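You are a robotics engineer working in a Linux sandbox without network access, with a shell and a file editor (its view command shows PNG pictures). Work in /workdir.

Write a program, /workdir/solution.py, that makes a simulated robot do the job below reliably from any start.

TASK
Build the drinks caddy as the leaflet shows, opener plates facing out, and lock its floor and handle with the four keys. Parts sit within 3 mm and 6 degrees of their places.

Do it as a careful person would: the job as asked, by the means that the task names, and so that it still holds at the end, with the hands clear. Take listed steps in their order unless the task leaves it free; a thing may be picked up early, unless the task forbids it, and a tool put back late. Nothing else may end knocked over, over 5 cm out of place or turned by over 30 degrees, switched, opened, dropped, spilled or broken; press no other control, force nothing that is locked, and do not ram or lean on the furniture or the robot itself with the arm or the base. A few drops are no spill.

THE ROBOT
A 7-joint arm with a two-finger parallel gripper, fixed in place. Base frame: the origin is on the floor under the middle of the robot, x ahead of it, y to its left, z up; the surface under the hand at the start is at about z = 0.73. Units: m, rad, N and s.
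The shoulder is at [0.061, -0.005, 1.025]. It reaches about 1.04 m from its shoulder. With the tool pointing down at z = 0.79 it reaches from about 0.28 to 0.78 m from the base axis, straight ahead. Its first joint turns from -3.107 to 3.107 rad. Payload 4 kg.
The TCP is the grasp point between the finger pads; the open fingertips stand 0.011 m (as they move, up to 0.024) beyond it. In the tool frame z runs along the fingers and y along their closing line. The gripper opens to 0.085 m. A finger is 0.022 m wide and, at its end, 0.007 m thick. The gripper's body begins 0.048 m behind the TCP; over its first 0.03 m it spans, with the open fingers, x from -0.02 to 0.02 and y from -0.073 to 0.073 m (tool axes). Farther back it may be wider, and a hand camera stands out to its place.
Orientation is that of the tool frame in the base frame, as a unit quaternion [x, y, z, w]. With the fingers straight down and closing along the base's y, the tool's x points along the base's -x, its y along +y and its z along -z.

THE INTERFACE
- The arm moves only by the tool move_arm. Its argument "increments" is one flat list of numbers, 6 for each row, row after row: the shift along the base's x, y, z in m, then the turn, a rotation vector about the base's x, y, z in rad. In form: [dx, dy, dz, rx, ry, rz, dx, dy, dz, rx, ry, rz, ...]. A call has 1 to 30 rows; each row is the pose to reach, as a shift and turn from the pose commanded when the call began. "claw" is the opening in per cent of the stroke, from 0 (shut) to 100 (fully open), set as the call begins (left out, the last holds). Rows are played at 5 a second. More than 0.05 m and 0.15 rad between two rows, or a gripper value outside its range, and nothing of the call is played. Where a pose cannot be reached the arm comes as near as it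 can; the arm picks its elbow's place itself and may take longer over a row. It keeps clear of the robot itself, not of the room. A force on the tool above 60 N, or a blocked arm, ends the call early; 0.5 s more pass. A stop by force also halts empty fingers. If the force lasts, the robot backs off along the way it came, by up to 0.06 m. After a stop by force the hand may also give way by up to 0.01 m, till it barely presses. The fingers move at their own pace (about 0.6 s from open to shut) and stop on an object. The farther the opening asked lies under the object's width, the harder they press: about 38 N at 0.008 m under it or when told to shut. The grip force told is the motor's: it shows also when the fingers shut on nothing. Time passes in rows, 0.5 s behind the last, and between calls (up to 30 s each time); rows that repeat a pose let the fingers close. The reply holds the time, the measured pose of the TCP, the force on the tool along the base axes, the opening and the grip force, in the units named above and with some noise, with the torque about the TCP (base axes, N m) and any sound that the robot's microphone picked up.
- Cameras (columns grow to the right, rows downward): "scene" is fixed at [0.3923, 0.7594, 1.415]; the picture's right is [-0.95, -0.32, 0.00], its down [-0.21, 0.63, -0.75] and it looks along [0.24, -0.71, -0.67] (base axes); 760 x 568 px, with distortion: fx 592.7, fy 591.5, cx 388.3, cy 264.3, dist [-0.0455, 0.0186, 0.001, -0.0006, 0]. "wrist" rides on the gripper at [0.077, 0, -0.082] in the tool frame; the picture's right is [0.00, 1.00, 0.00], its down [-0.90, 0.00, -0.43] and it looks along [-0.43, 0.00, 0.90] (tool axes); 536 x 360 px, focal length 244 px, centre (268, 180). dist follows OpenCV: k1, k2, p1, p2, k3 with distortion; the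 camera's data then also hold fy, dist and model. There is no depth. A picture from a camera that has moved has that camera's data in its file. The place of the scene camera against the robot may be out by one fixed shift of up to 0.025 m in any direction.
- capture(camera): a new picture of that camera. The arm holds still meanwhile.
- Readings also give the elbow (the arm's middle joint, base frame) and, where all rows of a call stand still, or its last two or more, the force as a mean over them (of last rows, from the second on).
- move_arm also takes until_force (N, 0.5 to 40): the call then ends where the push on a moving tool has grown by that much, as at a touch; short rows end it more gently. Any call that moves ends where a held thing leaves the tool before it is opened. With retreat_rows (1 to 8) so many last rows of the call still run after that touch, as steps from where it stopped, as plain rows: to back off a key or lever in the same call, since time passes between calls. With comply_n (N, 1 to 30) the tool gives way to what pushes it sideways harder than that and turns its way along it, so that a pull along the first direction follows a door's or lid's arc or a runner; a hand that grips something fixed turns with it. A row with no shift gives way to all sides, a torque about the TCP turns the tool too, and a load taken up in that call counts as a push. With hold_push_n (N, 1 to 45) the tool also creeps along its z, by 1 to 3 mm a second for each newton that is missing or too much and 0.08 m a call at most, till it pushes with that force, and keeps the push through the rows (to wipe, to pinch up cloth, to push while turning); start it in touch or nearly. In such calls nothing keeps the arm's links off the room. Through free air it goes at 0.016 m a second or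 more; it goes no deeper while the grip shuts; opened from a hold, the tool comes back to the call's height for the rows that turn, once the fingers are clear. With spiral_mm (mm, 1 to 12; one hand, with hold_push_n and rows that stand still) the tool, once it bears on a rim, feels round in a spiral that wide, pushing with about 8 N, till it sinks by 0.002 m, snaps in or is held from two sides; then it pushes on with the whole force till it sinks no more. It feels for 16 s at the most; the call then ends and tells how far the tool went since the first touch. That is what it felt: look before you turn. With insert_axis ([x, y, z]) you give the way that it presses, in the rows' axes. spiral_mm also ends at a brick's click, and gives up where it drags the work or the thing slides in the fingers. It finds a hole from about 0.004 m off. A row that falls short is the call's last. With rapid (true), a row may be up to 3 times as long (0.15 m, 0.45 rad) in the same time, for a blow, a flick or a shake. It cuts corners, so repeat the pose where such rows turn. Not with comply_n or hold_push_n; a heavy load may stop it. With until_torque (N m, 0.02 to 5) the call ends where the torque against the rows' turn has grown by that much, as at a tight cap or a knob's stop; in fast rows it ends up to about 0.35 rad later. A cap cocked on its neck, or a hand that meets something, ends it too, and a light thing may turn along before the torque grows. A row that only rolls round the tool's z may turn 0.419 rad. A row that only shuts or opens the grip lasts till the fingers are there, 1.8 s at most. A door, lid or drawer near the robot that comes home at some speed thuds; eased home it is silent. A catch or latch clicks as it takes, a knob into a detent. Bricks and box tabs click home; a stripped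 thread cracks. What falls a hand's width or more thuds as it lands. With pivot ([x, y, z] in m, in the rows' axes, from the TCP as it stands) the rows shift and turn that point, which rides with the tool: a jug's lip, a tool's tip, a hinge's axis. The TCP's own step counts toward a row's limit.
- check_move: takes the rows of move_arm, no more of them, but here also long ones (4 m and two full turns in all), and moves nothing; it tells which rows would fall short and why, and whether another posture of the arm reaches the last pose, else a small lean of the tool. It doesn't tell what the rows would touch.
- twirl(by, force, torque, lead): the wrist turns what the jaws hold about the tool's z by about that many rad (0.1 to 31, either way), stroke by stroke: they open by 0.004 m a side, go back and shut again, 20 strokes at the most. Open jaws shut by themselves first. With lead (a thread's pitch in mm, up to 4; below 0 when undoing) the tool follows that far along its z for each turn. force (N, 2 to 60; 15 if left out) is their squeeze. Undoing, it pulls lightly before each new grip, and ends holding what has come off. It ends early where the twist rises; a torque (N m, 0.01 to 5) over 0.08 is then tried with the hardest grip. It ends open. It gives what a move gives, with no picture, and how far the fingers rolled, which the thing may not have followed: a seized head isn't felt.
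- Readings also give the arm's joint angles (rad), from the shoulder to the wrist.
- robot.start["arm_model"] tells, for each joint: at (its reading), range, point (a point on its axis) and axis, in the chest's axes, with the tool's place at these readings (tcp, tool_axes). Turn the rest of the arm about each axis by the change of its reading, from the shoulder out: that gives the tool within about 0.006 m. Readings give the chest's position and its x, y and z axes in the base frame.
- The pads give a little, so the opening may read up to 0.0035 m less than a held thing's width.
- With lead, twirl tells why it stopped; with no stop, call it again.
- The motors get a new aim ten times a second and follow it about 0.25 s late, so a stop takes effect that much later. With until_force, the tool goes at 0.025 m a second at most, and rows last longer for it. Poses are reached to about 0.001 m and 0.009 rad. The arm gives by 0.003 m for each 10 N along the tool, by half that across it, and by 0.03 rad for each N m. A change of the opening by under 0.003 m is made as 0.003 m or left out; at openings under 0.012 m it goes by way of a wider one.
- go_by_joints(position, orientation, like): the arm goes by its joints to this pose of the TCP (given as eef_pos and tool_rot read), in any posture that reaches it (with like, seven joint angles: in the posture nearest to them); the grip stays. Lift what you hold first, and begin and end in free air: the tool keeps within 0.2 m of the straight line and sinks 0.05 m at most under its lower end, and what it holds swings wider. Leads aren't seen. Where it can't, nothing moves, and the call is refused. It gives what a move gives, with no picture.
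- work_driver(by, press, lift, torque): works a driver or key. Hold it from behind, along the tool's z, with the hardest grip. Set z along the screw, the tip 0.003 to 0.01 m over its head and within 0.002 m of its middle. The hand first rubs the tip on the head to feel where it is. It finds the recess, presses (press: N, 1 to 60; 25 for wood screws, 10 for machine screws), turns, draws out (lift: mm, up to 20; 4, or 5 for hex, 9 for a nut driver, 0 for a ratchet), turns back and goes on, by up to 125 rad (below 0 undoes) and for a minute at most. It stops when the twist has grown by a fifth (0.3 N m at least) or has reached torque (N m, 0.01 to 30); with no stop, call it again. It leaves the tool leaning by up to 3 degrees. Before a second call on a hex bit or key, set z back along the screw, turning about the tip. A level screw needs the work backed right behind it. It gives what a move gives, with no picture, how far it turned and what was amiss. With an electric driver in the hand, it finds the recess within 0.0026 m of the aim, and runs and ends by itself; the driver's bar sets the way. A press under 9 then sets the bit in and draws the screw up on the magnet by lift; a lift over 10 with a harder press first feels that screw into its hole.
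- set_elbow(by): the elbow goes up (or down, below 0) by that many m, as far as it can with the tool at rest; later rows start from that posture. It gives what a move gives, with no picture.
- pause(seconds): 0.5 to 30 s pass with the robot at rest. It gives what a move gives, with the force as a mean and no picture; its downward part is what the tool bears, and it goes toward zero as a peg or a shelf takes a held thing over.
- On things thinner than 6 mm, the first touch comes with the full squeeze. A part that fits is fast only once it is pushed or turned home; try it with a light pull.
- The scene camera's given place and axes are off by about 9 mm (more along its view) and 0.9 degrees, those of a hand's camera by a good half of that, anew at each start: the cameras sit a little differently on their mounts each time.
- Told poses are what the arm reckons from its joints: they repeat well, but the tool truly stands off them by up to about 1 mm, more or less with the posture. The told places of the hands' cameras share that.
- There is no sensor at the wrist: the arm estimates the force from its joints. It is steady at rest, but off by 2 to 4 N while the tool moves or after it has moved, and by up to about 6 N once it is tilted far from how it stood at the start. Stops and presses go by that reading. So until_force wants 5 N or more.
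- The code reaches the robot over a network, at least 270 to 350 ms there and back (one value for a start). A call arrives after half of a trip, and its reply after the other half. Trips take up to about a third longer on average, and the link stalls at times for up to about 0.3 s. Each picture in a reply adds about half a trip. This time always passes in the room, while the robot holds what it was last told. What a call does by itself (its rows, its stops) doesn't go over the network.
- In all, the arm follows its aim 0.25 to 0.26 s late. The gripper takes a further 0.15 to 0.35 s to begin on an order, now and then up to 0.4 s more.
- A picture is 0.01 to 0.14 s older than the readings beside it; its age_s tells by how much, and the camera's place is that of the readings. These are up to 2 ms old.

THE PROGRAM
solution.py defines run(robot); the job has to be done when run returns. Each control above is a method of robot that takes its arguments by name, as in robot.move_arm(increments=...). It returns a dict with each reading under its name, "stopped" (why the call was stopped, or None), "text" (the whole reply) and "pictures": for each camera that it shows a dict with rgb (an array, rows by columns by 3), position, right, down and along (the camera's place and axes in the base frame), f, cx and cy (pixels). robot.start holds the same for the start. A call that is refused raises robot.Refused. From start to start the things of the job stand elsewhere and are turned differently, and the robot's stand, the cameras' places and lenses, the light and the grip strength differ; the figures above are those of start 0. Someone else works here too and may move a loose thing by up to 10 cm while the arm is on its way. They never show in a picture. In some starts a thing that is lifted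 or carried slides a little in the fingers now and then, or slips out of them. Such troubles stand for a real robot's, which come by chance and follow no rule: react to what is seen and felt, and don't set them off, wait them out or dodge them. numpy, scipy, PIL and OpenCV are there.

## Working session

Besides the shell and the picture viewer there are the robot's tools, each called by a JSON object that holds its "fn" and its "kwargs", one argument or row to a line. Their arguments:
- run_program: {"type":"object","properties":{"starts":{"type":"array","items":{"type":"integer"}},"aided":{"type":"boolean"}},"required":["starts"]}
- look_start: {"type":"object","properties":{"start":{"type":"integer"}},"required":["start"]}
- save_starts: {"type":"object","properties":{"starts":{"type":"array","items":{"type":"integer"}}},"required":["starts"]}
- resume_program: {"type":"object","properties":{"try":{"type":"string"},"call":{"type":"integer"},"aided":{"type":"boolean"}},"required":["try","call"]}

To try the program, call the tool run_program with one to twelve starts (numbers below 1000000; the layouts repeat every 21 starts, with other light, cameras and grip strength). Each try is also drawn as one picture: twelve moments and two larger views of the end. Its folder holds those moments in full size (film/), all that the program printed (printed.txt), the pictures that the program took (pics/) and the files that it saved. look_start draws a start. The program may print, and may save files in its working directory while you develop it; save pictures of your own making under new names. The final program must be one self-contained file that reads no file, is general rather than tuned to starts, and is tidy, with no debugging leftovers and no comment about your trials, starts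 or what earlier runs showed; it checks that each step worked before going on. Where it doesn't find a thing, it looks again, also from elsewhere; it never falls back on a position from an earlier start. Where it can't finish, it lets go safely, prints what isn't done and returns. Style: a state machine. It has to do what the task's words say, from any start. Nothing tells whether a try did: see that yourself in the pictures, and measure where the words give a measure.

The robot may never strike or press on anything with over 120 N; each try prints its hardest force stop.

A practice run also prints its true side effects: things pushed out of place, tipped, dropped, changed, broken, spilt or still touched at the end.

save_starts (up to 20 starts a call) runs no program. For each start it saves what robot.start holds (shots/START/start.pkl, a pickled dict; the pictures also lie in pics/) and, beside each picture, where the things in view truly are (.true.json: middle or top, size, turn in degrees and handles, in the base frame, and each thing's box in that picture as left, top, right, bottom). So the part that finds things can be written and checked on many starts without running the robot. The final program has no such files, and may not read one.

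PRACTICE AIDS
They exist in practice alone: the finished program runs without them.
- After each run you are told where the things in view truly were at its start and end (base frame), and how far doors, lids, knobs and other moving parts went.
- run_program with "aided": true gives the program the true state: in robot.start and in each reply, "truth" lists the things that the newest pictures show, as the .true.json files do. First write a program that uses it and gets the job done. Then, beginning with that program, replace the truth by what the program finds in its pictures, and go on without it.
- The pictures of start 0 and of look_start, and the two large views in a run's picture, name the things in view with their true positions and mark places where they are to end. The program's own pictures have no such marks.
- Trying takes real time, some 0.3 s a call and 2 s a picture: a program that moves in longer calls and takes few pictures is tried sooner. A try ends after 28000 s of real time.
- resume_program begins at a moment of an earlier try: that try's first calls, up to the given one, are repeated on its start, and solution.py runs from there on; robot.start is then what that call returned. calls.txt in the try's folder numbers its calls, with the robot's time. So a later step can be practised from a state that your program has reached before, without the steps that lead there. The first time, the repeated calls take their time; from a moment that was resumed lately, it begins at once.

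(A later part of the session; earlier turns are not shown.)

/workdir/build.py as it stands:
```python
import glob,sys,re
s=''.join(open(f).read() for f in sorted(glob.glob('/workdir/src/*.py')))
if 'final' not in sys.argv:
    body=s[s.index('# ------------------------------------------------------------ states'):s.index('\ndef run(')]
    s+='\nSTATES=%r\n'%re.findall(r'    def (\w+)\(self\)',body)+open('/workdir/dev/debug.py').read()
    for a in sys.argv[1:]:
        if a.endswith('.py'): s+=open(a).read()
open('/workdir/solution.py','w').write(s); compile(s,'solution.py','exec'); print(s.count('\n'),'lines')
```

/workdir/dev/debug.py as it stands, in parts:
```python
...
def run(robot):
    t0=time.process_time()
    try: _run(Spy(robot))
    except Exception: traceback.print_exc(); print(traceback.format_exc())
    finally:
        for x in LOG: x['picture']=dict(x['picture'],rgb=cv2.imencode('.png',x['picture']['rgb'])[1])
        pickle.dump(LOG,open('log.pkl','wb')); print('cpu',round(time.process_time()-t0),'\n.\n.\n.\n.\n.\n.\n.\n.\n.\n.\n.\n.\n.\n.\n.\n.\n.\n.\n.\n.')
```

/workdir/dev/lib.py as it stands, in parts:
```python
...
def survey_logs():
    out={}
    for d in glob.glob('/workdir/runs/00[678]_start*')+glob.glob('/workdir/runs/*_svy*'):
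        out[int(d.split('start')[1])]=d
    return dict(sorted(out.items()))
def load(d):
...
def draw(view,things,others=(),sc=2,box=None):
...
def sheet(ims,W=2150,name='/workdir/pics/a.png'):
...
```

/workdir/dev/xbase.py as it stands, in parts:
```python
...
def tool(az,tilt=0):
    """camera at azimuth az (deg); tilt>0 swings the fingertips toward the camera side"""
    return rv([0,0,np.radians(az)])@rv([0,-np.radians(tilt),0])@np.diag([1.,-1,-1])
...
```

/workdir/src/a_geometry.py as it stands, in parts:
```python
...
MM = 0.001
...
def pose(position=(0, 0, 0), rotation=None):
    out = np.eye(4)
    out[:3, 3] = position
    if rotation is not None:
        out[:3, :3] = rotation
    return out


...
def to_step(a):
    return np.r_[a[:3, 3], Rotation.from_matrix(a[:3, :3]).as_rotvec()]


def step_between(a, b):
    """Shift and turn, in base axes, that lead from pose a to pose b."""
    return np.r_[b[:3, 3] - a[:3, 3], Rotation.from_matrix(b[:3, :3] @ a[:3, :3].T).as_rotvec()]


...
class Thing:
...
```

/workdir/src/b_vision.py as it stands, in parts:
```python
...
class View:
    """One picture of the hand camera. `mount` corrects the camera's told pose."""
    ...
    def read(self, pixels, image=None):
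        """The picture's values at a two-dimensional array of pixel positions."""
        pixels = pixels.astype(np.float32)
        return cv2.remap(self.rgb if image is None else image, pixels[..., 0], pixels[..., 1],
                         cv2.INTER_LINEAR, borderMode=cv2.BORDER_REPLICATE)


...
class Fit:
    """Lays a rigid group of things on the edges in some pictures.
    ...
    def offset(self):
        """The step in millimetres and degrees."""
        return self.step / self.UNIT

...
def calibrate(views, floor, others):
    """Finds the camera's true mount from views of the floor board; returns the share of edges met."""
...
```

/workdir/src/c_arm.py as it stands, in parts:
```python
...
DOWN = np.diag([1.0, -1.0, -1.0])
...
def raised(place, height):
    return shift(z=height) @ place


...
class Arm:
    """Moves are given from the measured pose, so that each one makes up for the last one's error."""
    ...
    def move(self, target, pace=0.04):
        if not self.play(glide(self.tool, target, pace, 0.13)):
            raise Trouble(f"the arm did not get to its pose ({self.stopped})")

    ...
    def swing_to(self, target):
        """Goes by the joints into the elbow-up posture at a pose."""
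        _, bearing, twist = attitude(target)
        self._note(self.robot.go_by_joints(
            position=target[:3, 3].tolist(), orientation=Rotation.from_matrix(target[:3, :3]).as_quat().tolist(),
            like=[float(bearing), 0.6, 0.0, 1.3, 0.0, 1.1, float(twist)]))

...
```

```bash
cd /workdir; sed -n '14,60p' runs/009_start1/printed.txt | cut -c1-210; cat > dev/show.py <<'E'
from lib import *
def entries(run):
    L=pickle.load(open(glob.glob(f'/workdir/runs/{run}*')[0]+'/log.pkl','rb')) if '/' not in run else pickle.load(open(run,'rb'))
    for x in L: x['picture']['rgb']=cv2.imdecode(x['picture']['rgb'],1)
    return L
def view_of(x): return View(x['picture'],x['opening'],x['mount'])
def things_of(x,key='after'): return [Thing(k,p) for k,p,b in x.get(key) or x['things']]
if __name__=='__main__':
    run=sys.argv[1]; L=entries(run+'/' if 0 else run); ims=[]; sc=2 if len(sys.argv)<=6 else 1
    for a in sys.argv[2:]:
        x=L[int(a.rstrip('rb'))]; v=view_of(x)
        ims.append(draw(v,[] if a[-1]=='r' else things_of(x,'things' if a[-1]=='b' else 'after'),sc=sc))
    sheet(ims)
E
cd dev; python show.py 009_start1/ 2>/dev/null; sed -i 's#glob.glob(f./workdir/runs/{run}\*.)\[0\]#f"/workdir/runs/{run}"#' show.py; python show.py 009_start1 6 7 7r 8
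```

```text
    [13] 28s move 5 [-159.68   19.57   -0.01   -0.02   -0.01    0.17]  -> [0.4281, 0.4694, 1.0436] F[-0.4, 1.0, -2.5] T[-0.11, -0.2, 0.08] w85.3 el1.37 
    [14] picture 5
  choose
== left end: end at [0.49, 0.378, 0.738] merit 8.8 grip [  0.    0.  208.4] z [-0. -0. -1.]
    [15] 31s move 1 [0. 0. 0. 0. 0. 0.] {'claw': 42.25352112676056} -> [0.4281, 0.4694, 1.0431] F[-0.5, -0.1, -1.6] T[-0.05, -0.09, 0.1] w36.0 el1.37 
    [16] 32s move 4 [ 61.9  -91.4    0.72  -0.01  25.3   -1.1 ]  -> [0.4887, 0.3788, 1.0441] F[0.6, 0.7, -0.9] T[-0.22, 0.08, 0.08] w36.0 el1.35 
    [17] 34s move 2 [  1.3   -0.8  -57.7    0.12   0.34   0.03]  -> [0.4906, 0.3778, 0.9861] F[1.1, 0.7, 0.3] T[-0.03, 0.15, 0.04] w36.0 el1.34 
    [18] picture 6
    refit end x1 score 0.71 n153 off [-7.12 -2.74 -0.87 -0.01 -0.01 -0.41] sd [0.12 0.16 0.28 0.03 0.03 0.08]
    [19] 35s move 1 [ 1.9  -6.86 -1.08  0.24 -0.31 -0.31]  -> [0.4923, 0.3709, 0.985] F[-0.4, 1.2, -0.4] T[-0.19, 0.19, -0.17] w36.0 el1.35 
    [20] 36s move 1 [ 0.29 -0.1   0.53 -0.34 -0.12 -0.27]  -> [0.4926, 0.3704, 0.9862] F[-0.6, 0.9, -1.6] T[-0.16, 0.01, 0.01] w36.0 el1.35 
    [21] 38s move 1 [-0.01  0.4  -0.67  0.02  0.45  0.19]  -> [0.493, 0.3705, 0.9854] F[0.2, 0.6, -0.9] T[-0.03, 0.13, 0.05] w36.0 el1.34 
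  take
    [22] 40s move 8 [ -0.41   0.3  -39.87   0.23  -0.35   0.19] {'until_force': 12} -> [0.4926, 0.3711, 0.9447] F[0.0, 0.2, 1.1] T[0.06, -0.1, 0.04] w36.0 el1.34 
    [23] 41s move 1 [-0.01 -0.3   0.83 -0.22 -0.12 -0.38]  -> [0.4928, 0.3709, 0.9464] F[0.0, 0.4, -0.9] T[0.12, 0.06, -0.07] w36.0 el1.34 
    [24] 42s move 1 [-0.21 -0.1  -0.87  0.01  0.34  0.19]  -> [0.4922, 0.3714, 0.945] F[-0.1, 1.2, -0.3] T[-0.07, 0.04, 0.11] w36.0 el1.34 
    [25] 44s move 1 [ 0.39 -0.6   0.53  0.12 -0.12  0.08]  -> [0.493, 0.3706, 0.9454] F[-0.4, 1.2, -0.2] T[-0.13, -0.01, 0.09] w36.0 el1.34 
    [26] 45s move 1 [0. 0. 0. 0. 0. 0.] {'claw': 0.0} -> [0.4929, 0.3714, 0.9456] F[-0.2, 2.5, -0.5] T[0.43, -0.02, -0.06] w18.3 el1.34 
    [27] 47s move 3 [ 0.  0. 25. -0.  0. -0.]  -> [0.493, 0.3699, 0.9706] F[-0.4, 0.4, -4.7] T[0.09, -0.02, -0.25] w18.1 el1.34 
  carry
    [28] 48s move 2 [ 0.  0. 40. -0.  0. -0.]  -> [0.4929, 0.3699, 1.0105] F[0.6, -0.4, -3.7] T[0.1, 0.22, -0.23] w18.1 el1.35 
    [29] 51s move 7 [  99.34 -184.62    0.1     0.19    0.01  -10.72]  -> [0.5923, 0.1857, 1.01] F[-0.5, 1.4, -3.3] T[-0.05, 0.1, -0.02] w18.1 el1.35 
    [30] 52s move 2 [ -0.06  -0.42 -57.79  -0.23   0.29  -0.15]  -> [0.5916, 0.1853, 0.9533] F[0.1, 0.9, -1.2] T[0.07, 0.11, -0.21] w18.1 el1.34 
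  align
    [31] picture 7
    refit_hold end x1 score 0.24 n175 off [-0.1   0.79 -0.08  0.5   0.71 -0.69] sd [0.17 0.11 0.22 0.12 0.06 0.21]
    refit floor x1 score 0.83 n338 off [-1.57  0.97 -2.57 -0.   -0.01 -0.02] sd [0.11 0.08 0.18 0.03 0.03 0.04]
    [32] 54s move 1 [ 0.02 -0.55 -3.82 -0.4   0.67 -0.84]  -> [0.5915, 0.1848, 0.9484] F[1.3, 1.0, -2.3] T[-0.06, 0.28, 0.0] w18.1 el1.34 
    [33] 55s move 1 [-0.03 -0.03  1.16 -0.06  0.34 -0.07]  -> [0.5919, 0.185, 0.9503] F[0.1, 1.2, -3.6] T[0.06, 0.12, -0.16] w18.1 el1.34 
    [34] 56s move 1 [-0.43 -0.23 -0.74  0.18 -0.61 -0.05]  -> [0.5912, 0.1841, 0.9498] F[1.0, 1.1, -4.3] T[0.1, 0.21, -0.21] w18.1 el1.34 
    [35] 59s move 14 [  0.24   0.67 -17.24   0.03   0.1   -0.07] {'until_force': 6} -> [0.5918, 0.1851, 0.9383] F[0.4, 1.6, -1.3] T[-0.35, -0.09, 0.02] w18.1 el1.34 stopped in row 8: the force on the tool chang
    [36] picture 8
    refit_hold end x1 score 0.24 n184 off [-0.68  0.3   1.36 -0.03  0.27 -0.25] sd [0.16 0.1  0.2  0.11 0.06 0.18]
    refit floor x1 score 0.83 n351 off [-3.61  0.61 -0.3  -0.    0.   -0.29] sd [0.11 0.08 0.16 0.03 0.03 0.04]
    [37] 60s move 1 [-0.32 -3.83  0.    0.21  0.52 -0.56]  -> [0.5917, 0.1818, 0.9389] F[0.2, 1.5, -0.7] T[-0.08, 0.17, -0.14] w18.1 el1.34 
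    [38] 62s move 1 [-0.18 -0.44 -0.55 -0.49  0.08  0.21]  -> [0.5908, 0.1813, 0.9385] F[1.4, 2.7, 0.0] T[0.11, 0.27, 0.03] w18.1 el1.34 
    [39] 63s move 1 [ 0.72  0.06 -0.15  0.08  0.01 -0.03]  -> [0.5913, 0.1812, 0.9387] F[0.1, 3.0, 0.1] T[0.09, 0.26, -0.02] w18.1 el1.33 
    [40] picture 9
    refit_hold end x1 score 0.25 n183 off [-1.06  0.54  2.24  0.2   0.66 -0.19] sd [0.16 0.09 0.19 0.11 0.06 0.17]
    refit floor x1 score 0.83 n354 off [-1.47  0.1  -0.23 -0.    0.    0.08] sd [0.11 0.08 0.17 0.03 0.03 0.04]
    [41] 64s move 1 [ 1.18 -0.9   0.    0.03  0.53 -0.13]  -> [0.5932, 0.18, 0.9394] F[-1.4, 2.0, 1.1] T[-0.03, -0.16, 0.02] w18.1 el1.33 
    [42] 65s move 1 [-0.86  0.3  -0.4  -0.27  0.04 -0.13]  -> [0.5919, 0.1809, 0.9389] F[1.0, 2.3, 1.1] T[0.12, -0.04, -0.11] w18.1 el1.33 
    [43] 66s move 1 [ 0.44 -0.6   0.1  -0.13  0.26  0.09]  -> [0.5925, 0.1797, 0.9386] F[1.0, 2.6, 3.0] T[0.14, 0.18, -0.02] w18.1 el1.33 
    [44] picture 10
    refit_hold end x1 score 0.26 n181 off [-0.22  0.2   0.63  0.13  0.53 -0.09] sd [0.16 0.08 0.19 0.1  0.06 0.15]
    refit floor x1 score 0.84 n353 off [-2.08 -0.78 -0.06 -0.    0.01 -0.39] sd [0.11 0.08 0.17 0.03 0.03 0.04]
    [45] 68s move 1 [ 1.67 -2.    0.    0.24  0.69 -0.5 ]  -> [0.5939, 0.1783, 0.9392] F[-0.9, 2.8, 2.9] T[0.14, -0.09, -0.03] w18.1 el1.33 
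```

View /workdir/pics/a.png

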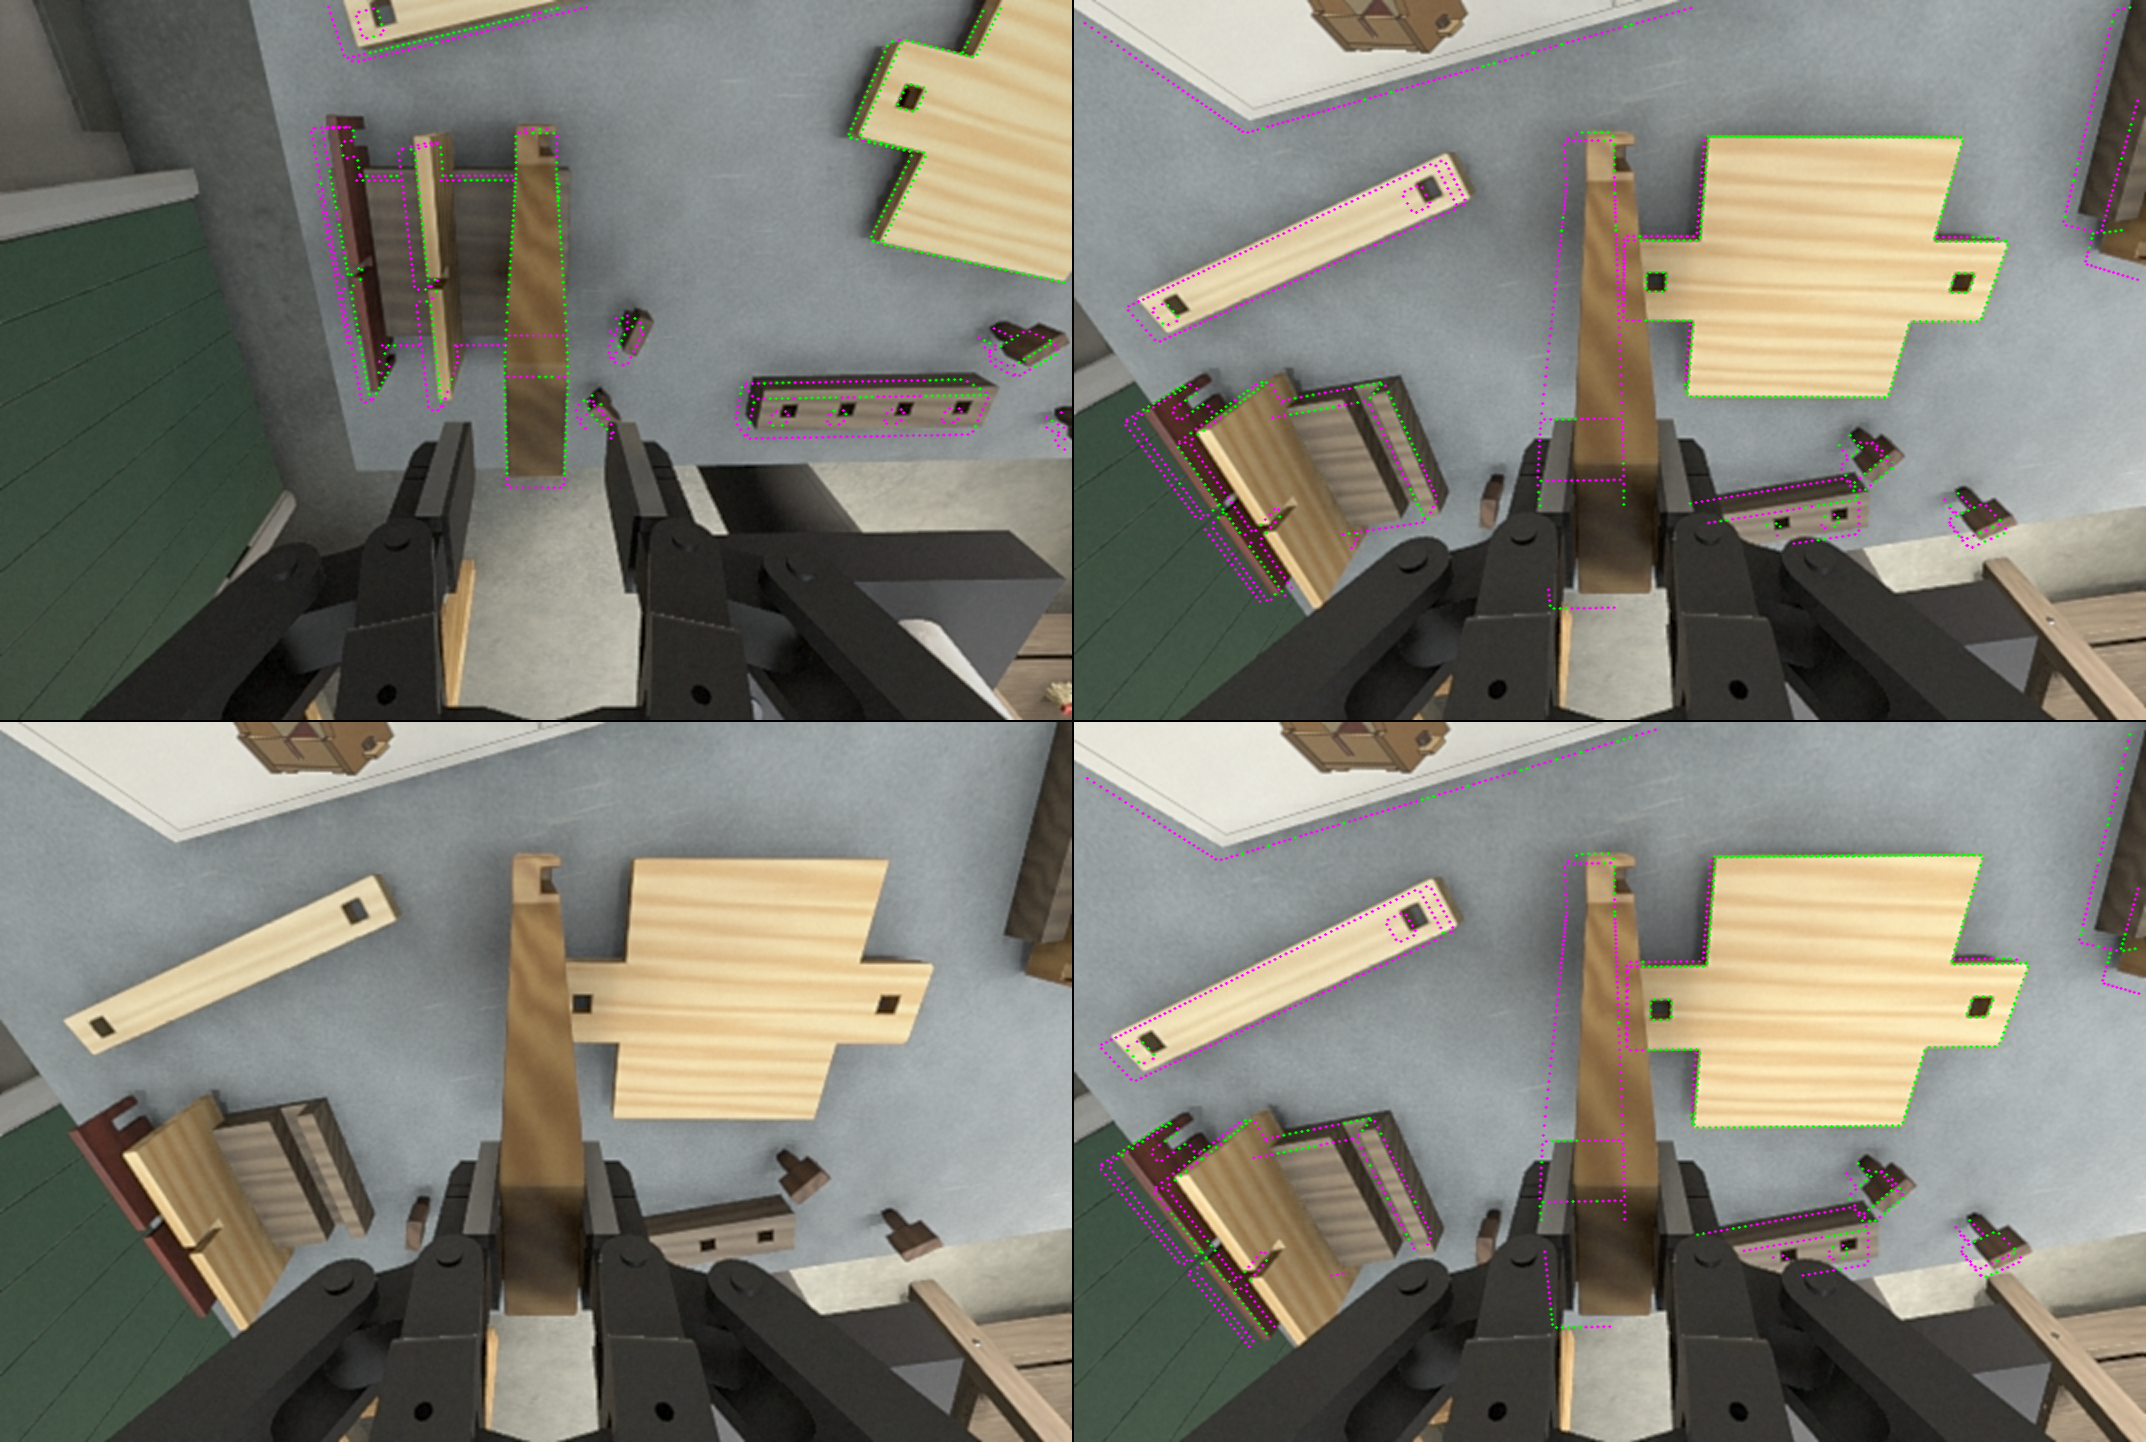

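```bash
cd /workdir; python - <<'E'
p='dev/debug.py'; s=open(p).read()
s=s[:s.index("print('cpu'")]+"print('cpu',round(time.process_time()-t0),' '*3000+'.')\n"
open(p,'w').write(s)
E
cat > dev/x1.py <<'E'

def run(robot):
    a=Arm(robot)
    a.move(raised(a.tool, max(1.04 - a.tool[2, 3], 0) / MM))
    T=pose((0.55,0.2,1.0),DOWN); a.swing_to(T)
    aim=np.zeros(6); ref=None
    def rd(r):
        return step_between(T,pose(r['eef_pos'],Rotation.from_quat(r['tool_rot']).as_matrix()))/Fit.UNIT
    def mv(d,n=1,hold=0,pauses=(0.5,)):
        nonlocal aim
        d=np.array(d,float); aim=aim+d
        rows=[d*Fit.UNIT*(k+1)/n for k in range(n)]+[d*Fit.UNIT]*hold
        r=robot.move_arm(increments=np.ravel(rows).tolist())
        o=f'{d} n{n} err {rd(r)-aim}'
        for p in pauses:
            r=robot.pause(seconds=p); o+=f' | {rd(r)-aim}'
        print(o,r['joint angles'])
    z=[0]*6
    mv(z,pauses=(0.5,1,2))
    for ax in (2,1,0):
        for d in (1,1,1,-1,-1,-1,0.3,0.3,0.3,-20,20):
            v=[0]*6; v[ax]=d; mv(v,n=1 if abs(d)<5 else 4)
    for ax in (3,4):
        for d in (0.3,0.3,0.3,-0.3,-0.3,-0.3):
            v=[0]*6; v[ax]=d; mv(v)
    for k in range(4): mv(z)
    print(' '*3000+'.')
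E
python build.py dev/x1.py
```

```text
1143 lines
```

{"fn": "run_program", "kwargs": {
  "starts": [1],
  "aided": true
}}

```text
start 1: the program ran to its end; ended at 142 s after 104 calls; force stops 0; side effects: none; picture: runs/010_start1/film.png
truly, at the start (base frame, m): caddy floor middle [0.56, 0.07, 0.742], turned -102.0 degrees; caddy end middle [0.49, 0.378, 0.844], turned 89.0 degrees; caddy side middle [0.491, 0.434, 0.774], turned -91.0 degrees; cross divider middle [0.492, 0.486, 0.762], turned -91.0 degrees; caddy end middle [0.614, -0.124, 0.844], turned -93.0 degrees; caddy side middle [0.611, -0.18, 0.774], turned -93.0 degrees; short divider middle [0.608, -0.232, 0.762], turned -93.0 degrees; caddy handle middle [0.643, 0.368, 0.739], turned -80.0 degrees; tusk key middle [0.44, 0.31, 0.751], turned 69.0 degrees; tusk key middle [0.374, 0.329, 0.751], turned 132.0 degrees; tusk key middle [0.424, 0.031, 0.751], turned 42.0 degrees; tusk key middle [0.349, -0.051, 0.751], turned 25.0 degrees; end rack middle [0.491, 0.43, 0.743], turned -91.0 degrees; key block middle [0.368, 0.12, 0.742], turned -90.0 degrees
truly, at the end (base frame, m): caddy floor middle [0.56, 0.07, 0.742], turned -102.0 degrees; caddy end middle [0.49, 0.378, 0.844], turned 89.0 degrees; caddy side middle [0.491, 0.434, 0.774], turned -91.0 degrees; cross divider middle [0.492, 0.486, 0.762], turned -91.0 degrees; caddy end middle [0.614, -0.124, 0.844], turned -93.0 degrees; caddy side middle [0.611, -0.18, 0.774], turned -93.0 degrees; short divider middle [0.608, -0.232, 0.762], turned -93.0 degrees; caddy handle middle [0.643, 0.368, 0.739], turned -80.0 degrees; tusk key middle [0.44, 0.31, 0.751], turned 69.0 degrees; tusk key middle [0.374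, 0.329, 0.751], turned 132.0 degrees; tusk key middle [0.424, 0.031, 0.751], turned 42.0 degrees; tusk key middle [0.349, -0.051, 0.751], turned 25.0 degrees; caddy leaflet middle [0.813, 0.158, 0.863], turned -89.0 degrees; key block middle [0.368, 0.12, 0.742], turned -90.0 degrees; end rack middle [0.491, 0.43, 0.743], turned -91.0 degrees
                                                                                                                                                                                                                                                                                                                                                                                                                                                                                                                                                                                                                                                                                                                                                                                                                                                                                                                                                                                                                                                                                                                                                                                                                                                                                                                                                                                                                                                                                                                                                                                                                                                                                                                                                                                                                                                                                                                                                                                                                                                                                                                                      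                                                                                                                                                                                                                                                                                                                                                                                                                                                            .
```

```bash
cd /workdir; cat runs/010_start1/printed.txt | tr -s ' ' | sed 's/ 0\. / 0 /g'
```

```text
[0. 0 0. 0 0. 0.] n1 err [0. 0.3 0.1 0 0.11 0.23] | [0. 0.3 0 0. 0.11 0.23] | [0. 0.3 0 0. 0.11 0.23] | [0. 0.3 0 0. 0.11 0.23] [0.391, 0.56, 0.009, 1.239, -0.005, 1.342, -0.377]
[0. 0 1. 0 0. 0.] n1 err [0.1 0.2 0.4 0 0.11 0.23] | [0. 0.2 0.3 0 0.11 0.23] [0.391, 0.56, 0.009, 1.237, -0.005, 1.346, -0.377]
[0. 0 1. 0 0. 0.] n1 err [-0.1 0.3 0.3 0 0.11 0.23] | [-0.1 0.3 0.3 0 0.11 0.23] [0.391, 0.559, 0.009, 1.236, -0.005, 1.349, -0.377]
[0. 0 1. 0 0. 0.] n1 err [0.2 0.3 0.2 0 0.11 0.23] | [0.2 0.3 0.1 0 0.11 0.23] [0.391, 0.559, 0.009, 1.232, -0.005, 1.351, -0.377]
[ 0 0. -1. 0 0. 0.] n1 err [0.1 0.7 0.2 0 0.11 0.23] | [0.1 0.8 0.2 0 0.11 0.23] [0.391, 0.559, 0.009, 1.236, -0.005, 1.349, -0.377]
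[ 0 0. -1. 0 0. 0.] n1 err [-0.2 0.5 -0. 0 0.11 0.23] | [-0.2 0.5 0.1 0 0.11 0.23] [0.391, 0.56, 0.009, 1.237, -0.005, 1.346, -0.377]
[ 0 0. -1. 0 0. 0.] n1 err [0. 0.4 0 0. 0.11 0.23] | [0. 0.4 0.1 0 0.11 0.23] [0.391, 0.56, 0.009, 1.239, -0.005, 1.342, -0.377]
[0. 0 0.3 0 0. 0 ] n1 err [ 0 0.4 -0.2 0 0.11 0.23] | [ 0 0.4 -0.2 0 0.11 0.23] [0.391, 0.56, 0.009, 1.239, -0.005, 1.344, -0.377]
[0. 0 0.3 0 0. 0 ] n1 err [ 0 0.4 -0.5 0 0.11 0.23] | [ 0 0.4 -0.5 0 0.11 0.23] [0.391, 0.56, 0.009, 1.239, -0.005, 1.344, -0.377]
[0. 0 0.3 0 0. 0 ] n1 err [0.3 0.5 0.3 0 0.11 0.23] | [0.3 0.5 0.3 0 0.11 0.23] [0.391, 0.56, 0.009, 1.237, -0.005, 1.346, -0.377]
[ 0 0. -20. 0 0. 0.] n4 err [ 0.1 0.1 -0.3 0 0.11 0.23] | [ 0.1 0.1 -0.1 0 0.11 0.23] [0.389, 0.572, 0.009, 1.283, -0.005, 1.288, -0.377]
[ 0 0. 20. 0 0. 0.] n4 err [-0.2 -0.2 0.1 0 0. 0.23] | [-0.2 -0.2 -0.1 0 0.11 0.23] [0.389, 0.559, 0.009, 1.239, -0.005, 1.344, -0.377]
[0. 1. 0 0. 0 0.] n1 err [ 0.3 -0.1 0.1 0 0.11 0.23] | [ 0.3 -0.2 0.2 0 0.11 0.23] [0.391, 0.56, 0.009, 1.236, -0.005, 1.346, -0.377]
[0. 1. 0 0. 0 0.] n1 err [-0.1 0.3 -0.1 0 0.11 0.23] | [-0.1 0.2 -0.1 0 0.11 0.23] [0.393, 0.562, 0.009, 1.236, -0.005, 1.346, -0.38]
[0. 1. 0 0. 0 0.] n1 err [-0.1 -0.8 -0.1 0 0.11 0.23] | [-0.1 -0.8 -0.1 0 0.11 0.23] [0.393, 0.562, 0.009, 1.236, -0.005, 1.346, -0.38]
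[ 0 -1. 0 0. 0 0.] n1 err [-0.1 0.2 -0.2 0 0.11 0.23] | [-0.1 0.2 -0.2 0 0.11 0.23] [0.393, 0.562, 0.009, 1.236, -0.005, 1.346, -0.38]
[ 0 -1. 0 0. 0 0.] n1 err [ 0.2 -0.4 0.4 0 0.11 0.23] | [ 0.2 -0.4 0.1 0 0.11 0.23] [0.391, 0.56, 0.009, 1.236, -0.005, 1.346, -0.377]
[ 0 -1. 0 0. 0 0.] n1 err [-0.3 0 -0. 0 0.11 0.23] | [-0.3 0 -0. 0 0.11 0.23] [0.389, 0.559, 0.009, 1.239, -0.005, 1.344, -0.377]
[0. 0.3 0 0. 0 0. ] n1 err [-0.3 -0.3 0.1 0 0.11 0.23] | [-0.3 -0.3 0.1 0 0.11 0.23] [0.389, 0.559, 0.009, 1.239, -0.005, 1.344, -0.377]
[0. 0.3 0 0. 0 0. ] n1 err [ 0.2 0.3 -0. 0 0.11 0.23] | [ 0.2 0.2 -0. 0 0.11 0.23] [0.391, 0.56, 0.009, 1.236, -0.005, 1.346, -0.379]
[0. 0.3 0 0. 0 0. ] n1 err [ 0.2 -0.1 -0. 0 0.11 0.23] | [ 0.2 -0.1 -0. 0 0.11 0.23] [0.391, 0.56, 0.009, 1.236, -0.005, 1.346, -0.379]
[ 0 -20. 0 0. 0 0.] n4 err [ 0.1 -0.1 -0.1 0 0.11 0.23] | [ 0.2 0.2 -0.2 0 0.11 0.23] [0.356, 0.543, 0.01, 1.267, -0.007, 1.333, -0.342]
[ 0 20. 0 0. 0 0.] n4 err [-0.4 0.5 0.2 0 0.11 0.23] | [-0.5 0.2 0.5 0 0.11 0.23] [0.391, 0.56, 0.007, 1.237, -0.005, 1.346, -0.379]
[1. 0 0. 0 0. 0.] n1 err [-0.3 -0.4 0.5 0 0.11 0.23] | [-0.4 -0.3 0.5 0 0.11 0.23] [0.389, 0.562, 0.009, 1.234, -0.005, 1.347, -0.377]
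[1. 0 0. 0 0. 0.] n1 err [ 0.2 -0.2 0.3 0 0.11 0.23] | [ 0.1 -0.2 0.4 0 0.11 0.23] [0.389, 0.565, 0.009, 1.229, -0.005, 1.349, -0.377]
[1. 0 0. 0 0. 0.] n1 err [ 0.2 0.2 -0.3 0 0.11 0.23] | [-0.1 0.3 -0.4 0 0.11 0.23] [0.389, 0.567, 0.009, 1.227, -0.005, 1.349, -0.377]
[-1. 0 0. 0 0. 0.] n1 err [-0.6 0.1 -0.3 0 0.11 0.23] | [-0.6 0.1 -0.3 0 0.11 0.23] [0.389, 0.564, 0.009, 1.232, -0.005, 1.347, -0.377]
[-1. 0 0. 0 0. 0.] n1 err [ 0.4 0.1 -0.2 0 0.11 0.23] | [ 0.4 0.1 -0.2 0 0.11 0.23] [0.389, 0.564, 0.009, 1.232, -0.005, 1.347, -0.377]
[-1. 0 0. 0 0. 0.] n1 err [ 0 -0.2 -0.2 0 0.11 0.23] | [ 0.1 -0.3 -0.3 0 0.11 0.23] [0.389, 0.56, 0.009, 1.237, -0.005, 1.344, -0.377]
[0.3 0 0. 0 0. 0 ] n1 err [-0.2 -0.2 -0.2 0 0.11 0.23] | [-0.2 -0.2 -0.2 0 0.11 0.23] [0.389, 0.56, 0.009, 1.237, -0.005, 1.344, -0.377]
[0.3 0 0. 0 0. 0 ] n1 err [-0.5 -0.2 -0.2 0 0.11 0.23] | [-0.5 -0.2 -0.2 0 0.11 0.23] [0.389, 0.56, 0.009, 1.237, -0.005, 1.344, -0.377]
[0.3 0 0. 0 0. 0 ] n1 err [-0.4 0.3 -0.3 0 0.11 0.34] | [-0.4 0.1 -0. 0 0.11 0.23] [0.391, 0.562, 0.009, 1.236, -0.005, 1.346, -0.379]
[-20. 0 0. 0 0. 0.] n4 err [-0.1 -0.1 0.5 0 0. 0.34] | [ 0.2 -0.3 0.3 0 0.11 0.23] [0.401, 0.518, 0.005, 1.309, -0.003, 1.316, -0.393]
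[20. 0 0. 0 0. 0.] n4 err [ 0.2 -0.2 -0.5 0 0.11 0.23] | [-0. -0.1 -0.1 0 0.11 0.23] [0.389, 0.562, 0.007, 1.236, -0.005, 1.346, -0.379]
[0. 0 0. 0.3 0 0. ] n1 err [-0.1 -0.1 -0.2 -0.3 0.11 0.23] | [-0. -0.1 -0.2 -0.3 0.11 0.23] [0.389, 0.562, 0.007, 1.236, -0.005, 1.346, -0.379]
[0. 0 0. 0.3 0 0. ] n1 err [-0.3 -0.3 -0.1 -0.14 -0.23 0.34] | [-0.1 -0.2 -0.2 -0.14 -0.23 0.23] [0.386, 0.557, 0.005, 1.246, -0.009, 1.333, -0.375]
[0. 0 0. 0.3 0 0. ] n1 err [ 0.1 -0.3 -0.2 -0.21 0.23 0.34] | [-0. -0.3 -0.1 -0.21 0.23 0.34] [0.38, 0.56, 0.003, 1.239, -0.016, 1.342, -0.37]
[ 0 0. 0 -0.3 0 0. ] n1 err [-0. -0.3 -0.2 0.09 0.23 0.23] | [-0. -0.2 -0.2 0.09 0.23 0.34] [0.38, 0.56, 0.003, 1.239, -0.016, 1.342, -0.37]
[ 0 0. 0 -0.3 0 0. ] n1 err [-0.3 -0.2 -0.1 0.16 -0.23 0.23] | [-0.1 -0.2 -0.2 0.04 -0.23 0.34] [0.386, 0.557, 0.005, 1.246, -0.009, 1.333, -0.375]
[ 0 0. 0 -0.3 0 0. ] n1 err [ 0.1 -0. -0.2 0 0.11 -0.34] | [-0.1 -0.1 -0.1 0 0.11 -0.23] [0.391, 0.562, 0.009, 1.236, -0.005, 1.346, -0.386]
[0. 0 0. 0 0.3 0 ] n1 err [-0.1 -0.1 -0.2 0 -0.19 -0.23] | [-0.1 -0.1 -0.2 0 -0.19 -0.34] [0.391, 0.562, 0.009, 1.236, -0.005, 1.346, -0.386]
[0. 0 0. 0 0.3 0 ] n1 err [-0.5 -0. 0.2 -0.11 -0.03 0.23] | [-0.4 0.1 0.3 -0.11 -0.14 0.11] [0.389, 0.567, 0.007, 1.225, -0.007, 1.358, -0.379]
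[0. 0 0. 0 0.3 0 ] n1 err [-0.3 -0. 0.2 0.23 0.02 0.23] | [-0.1 -0.3 -0.2 0.23 0.02 0.23] [0.382, 0.572, 0.005, 1.218, -0.012, 1.365, -0.374]
[ 0 0. 0 0. -0.3 0 ] n1 err [-0.1 -0.2 -0.2 0 -0.14 0.11] | [-0.1 -0.2 -0.1 -0.11 -0.14 0.23] [0.389, 0.567, 0.007, 1.225, -0.007, 1.358, -0.377]
[ 0 0. 0 0. -0.3 0 ] n1 err [-0.1 -0.2 -0.1 -0.11 0.16 0.23] | [-0.1 -0.2 -0.1 -0.11 0.16 0.23] [0.389, 0.567, 0.007, 1.225, -0.007, 1.358, -0.377]
[ 0 0. 0 0. -0.3 0 ] n1 err [-0.4 -0.2 -0.1 0.11 -0.23 0.23] | [-0.3 -0.3 -0.2 0.11 -0.23 0.23] [0.391, 0.559, 0.009, 1.241, -0.003, 1.339, -0.38]
[0. 0 0. 0 0. 0.] n1 err [-0.3 -0.3 -0.1 0.11 -0.23 0.23] | [-0.3 -0.2 -0.1 0.11 -0.23 0.23] [0.391, 0.559, 0.009, 1.241, -0.003, 1.339, -0.38]
[0. 0 0. 0 0. 0.] n1 err [-0.3 -0.3 -0.1 0.11 -0.23 0.23] | [-0.3 -0.2 -0.1 0.11 -0.23 0.23] [0.391, 0.559, 0.009, 1.241, -0.003, 1.339, -0.38]
[0. 0 0. 0 0. 0.] n1 err [-0.3 -0.3 -0.1 0.11 -0.23 0.23] | [-0.3 -0.3 -0.1 0.11 -0.23 0.23] [0.391, 0.559, 0.009, 1.241, -0.003, 1.339, -0.38]
[0. 0 0. 0 0. 0.] n1 err [-0.3 -0.3 -0.1 0.11 -0.23 0.23] | [-0.3 -0.2 -0.1 0.11 -0.23 0.23] [0.391, 0.559, 0.009, 1.241, -0.003, 1.339, -0.38]
 .
```

```bash
cd /workdir/dev; cat > t_cal2.py <<'E'
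from lib import *
D=[]
for s,d in survey_logs().items():
    out=[]
    for n in (9,8):
        V,T=load(d); V=V[:n]; fl=[t for t in T if t.kind=='floor'][0]; oth=[t for t in T if t is not fl]
        q=calibrate(V,fl,oth if n==9 else [])
        out.append(to_step(V[0].mount)/Fit.UNIT)
    hs=[Fit([v],[v.hand],[],v.tool,[3,3,3,.01,.01,.01],{0:3,1:2,2:3}) for v in (V[0],V[3],V[6],V[7])]
    D.append(out[1]-out[0]); print(s,round(q,2),out[0],out[1]-out[0],np.median([h.offset[:3] for h in hs],0))
print(np.mean(D,0),np.std(D,0))
E
python t_cal2.py
```

```text
0 0.95 [-7.01 -0.36  8.03 -0.39 -0.4  -0.02] [ 0.16 -0.26 -0.28 -0.04 -0.02 -0.01] [ 0.55  0.96 -0.44]
1 0.96 [ 0.04  0.17 -7.56 -0.25 -0.09 -0.03] [ 0.06  0.32  0.8   0.06 -0.01 -0.  ] [-0.76  0.99 -0.27]
2 0.94 [-8.42  4.86 -0.98  0.18  0.65 -0.17] [ 0.62 -0.28  0.87 -0.02 -0.08 -0.02] [-0.77  0.28 -0.45]
3 0.99 [ 2.05  4.88 -9.39 -0.09  0.57  0.17] [ 0.3  -0.13  0.67 -0.01 -0.04 -0.01] [ 0.6   0.57 -1.32]
4 0.98 [ -0.64  -0.27 -15.45  -0.28  -0.17  -0.28] [ 0.39 -0.07  0.43 -0.   -0.05 -0.01] [ 1.64  0.72 -2.06]
5 0.92 [ 1.08  2.45 -0.8   0.19 -0.1  -0.25] [ 0.12  0.09 -0.04  0.01 -0.01 -0.01] [ 0.09 -0.11 -1.25]
6 0.94 [  2.91  -5.63 -13.1    0.03   0.42   0.19] [ 0.35 -0.05  1.16  0.01 -0.05  0.  ] [ 0.33  0.43 -1.25]
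7 0.98 [ 0.53 -2.02  8.14 -0.36 -0.24  0.45] [ 0.12 -0.34  0.52 -0.04 -0.02 -0.  ] [ 0.66  0.   -0.39]
8 0.95 [-1.98  5.41  1.66  0.15 -0.25  0.4 ] [ 0.38  0.1   0.96  0.04 -0.05 -0.01] [-0.13  0.68  0.03]
9 0.96 [ 0.01  1.68  4.88 -0.19  0.09  0.54] [ 0.38 -0.55  0.72 -0.07 -0.05 -0.  ] [ 0.83  0.66 -0.3 ]
10 0.87 [  3.82  -0.97 -14.01   0.32  -0.36   0.44] [ 0.42  0.44  0.53  0.08 -0.05 -0.01] [ 0.56  0.98 -0.71]
11 0.93 [-4.53  2.53  0.62 -0.23 -0.16  0.02] [ 0.13  0.33  0.2   0.06 -0.02 -0.01] [-1.13 -0.09 -0.26]
12 0.9 [ 3.96  7.35  5.6  -0.22 -0.1   0.29] [ 0.03  0.01  0.   -0.   -0.   -0.  ] [-0.4   0.51 -0.05]
13 0.89 [ 0.89  1.14 -9.39 -0.15 -0.5  -0.2 ] [ 0.62  0.09  0.49  0.02 -0.08 -0.  ] [ 0.52  1.04 -0.73]
14 0.96 [-2.4   0.17 -4.49  0.23 -0.26  0.71] [ 0.42 -0.35  0.86 -0.03 -0.06 -0.01] [ 0.08  0.61 -1.04]
15 0.94 [-2.32 -1.96  0.58 -0.51  0.35 -0.17] [ 0.45  0.14  0.6   0.03 -0.06 -0.01] [0.36 0.49 0.84]
16 0.95 [ 1.4  -0.28 -6.93  0.48  0.41  0.  ] [ 0.05  0.39  0.05  0.06 -0.01 -0.  ] [-0.   0.7 -1.1]
17 0.92 [ 1.37 -3.8   7.17 -0.22  0.14  0.68] [ 0.16  0.15  0.19  0.03 -0.02 -0.01] [ 0.07  0.23 -0.09]
18 0.91 [ 2.39  7.23 -4.49 -0.45 -0.35 -0.09] [-0.37  1.52  0.03  0.22  0.05  0.  ] [-1.    0.09 -0.78]
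19 0.94 [ 3.04 -1.23 16.88 -0.3  -0.14 -0.12] [ 0.15  0.15  1.03  0.04 -0.03 -0.  ] [-0.16  0.33 -0.19]
[ 0.25  0.09  0.49  0.02 -0.03 -0.01] [0.23 0.42 0.4  0.06 0.03 0.  ]
```

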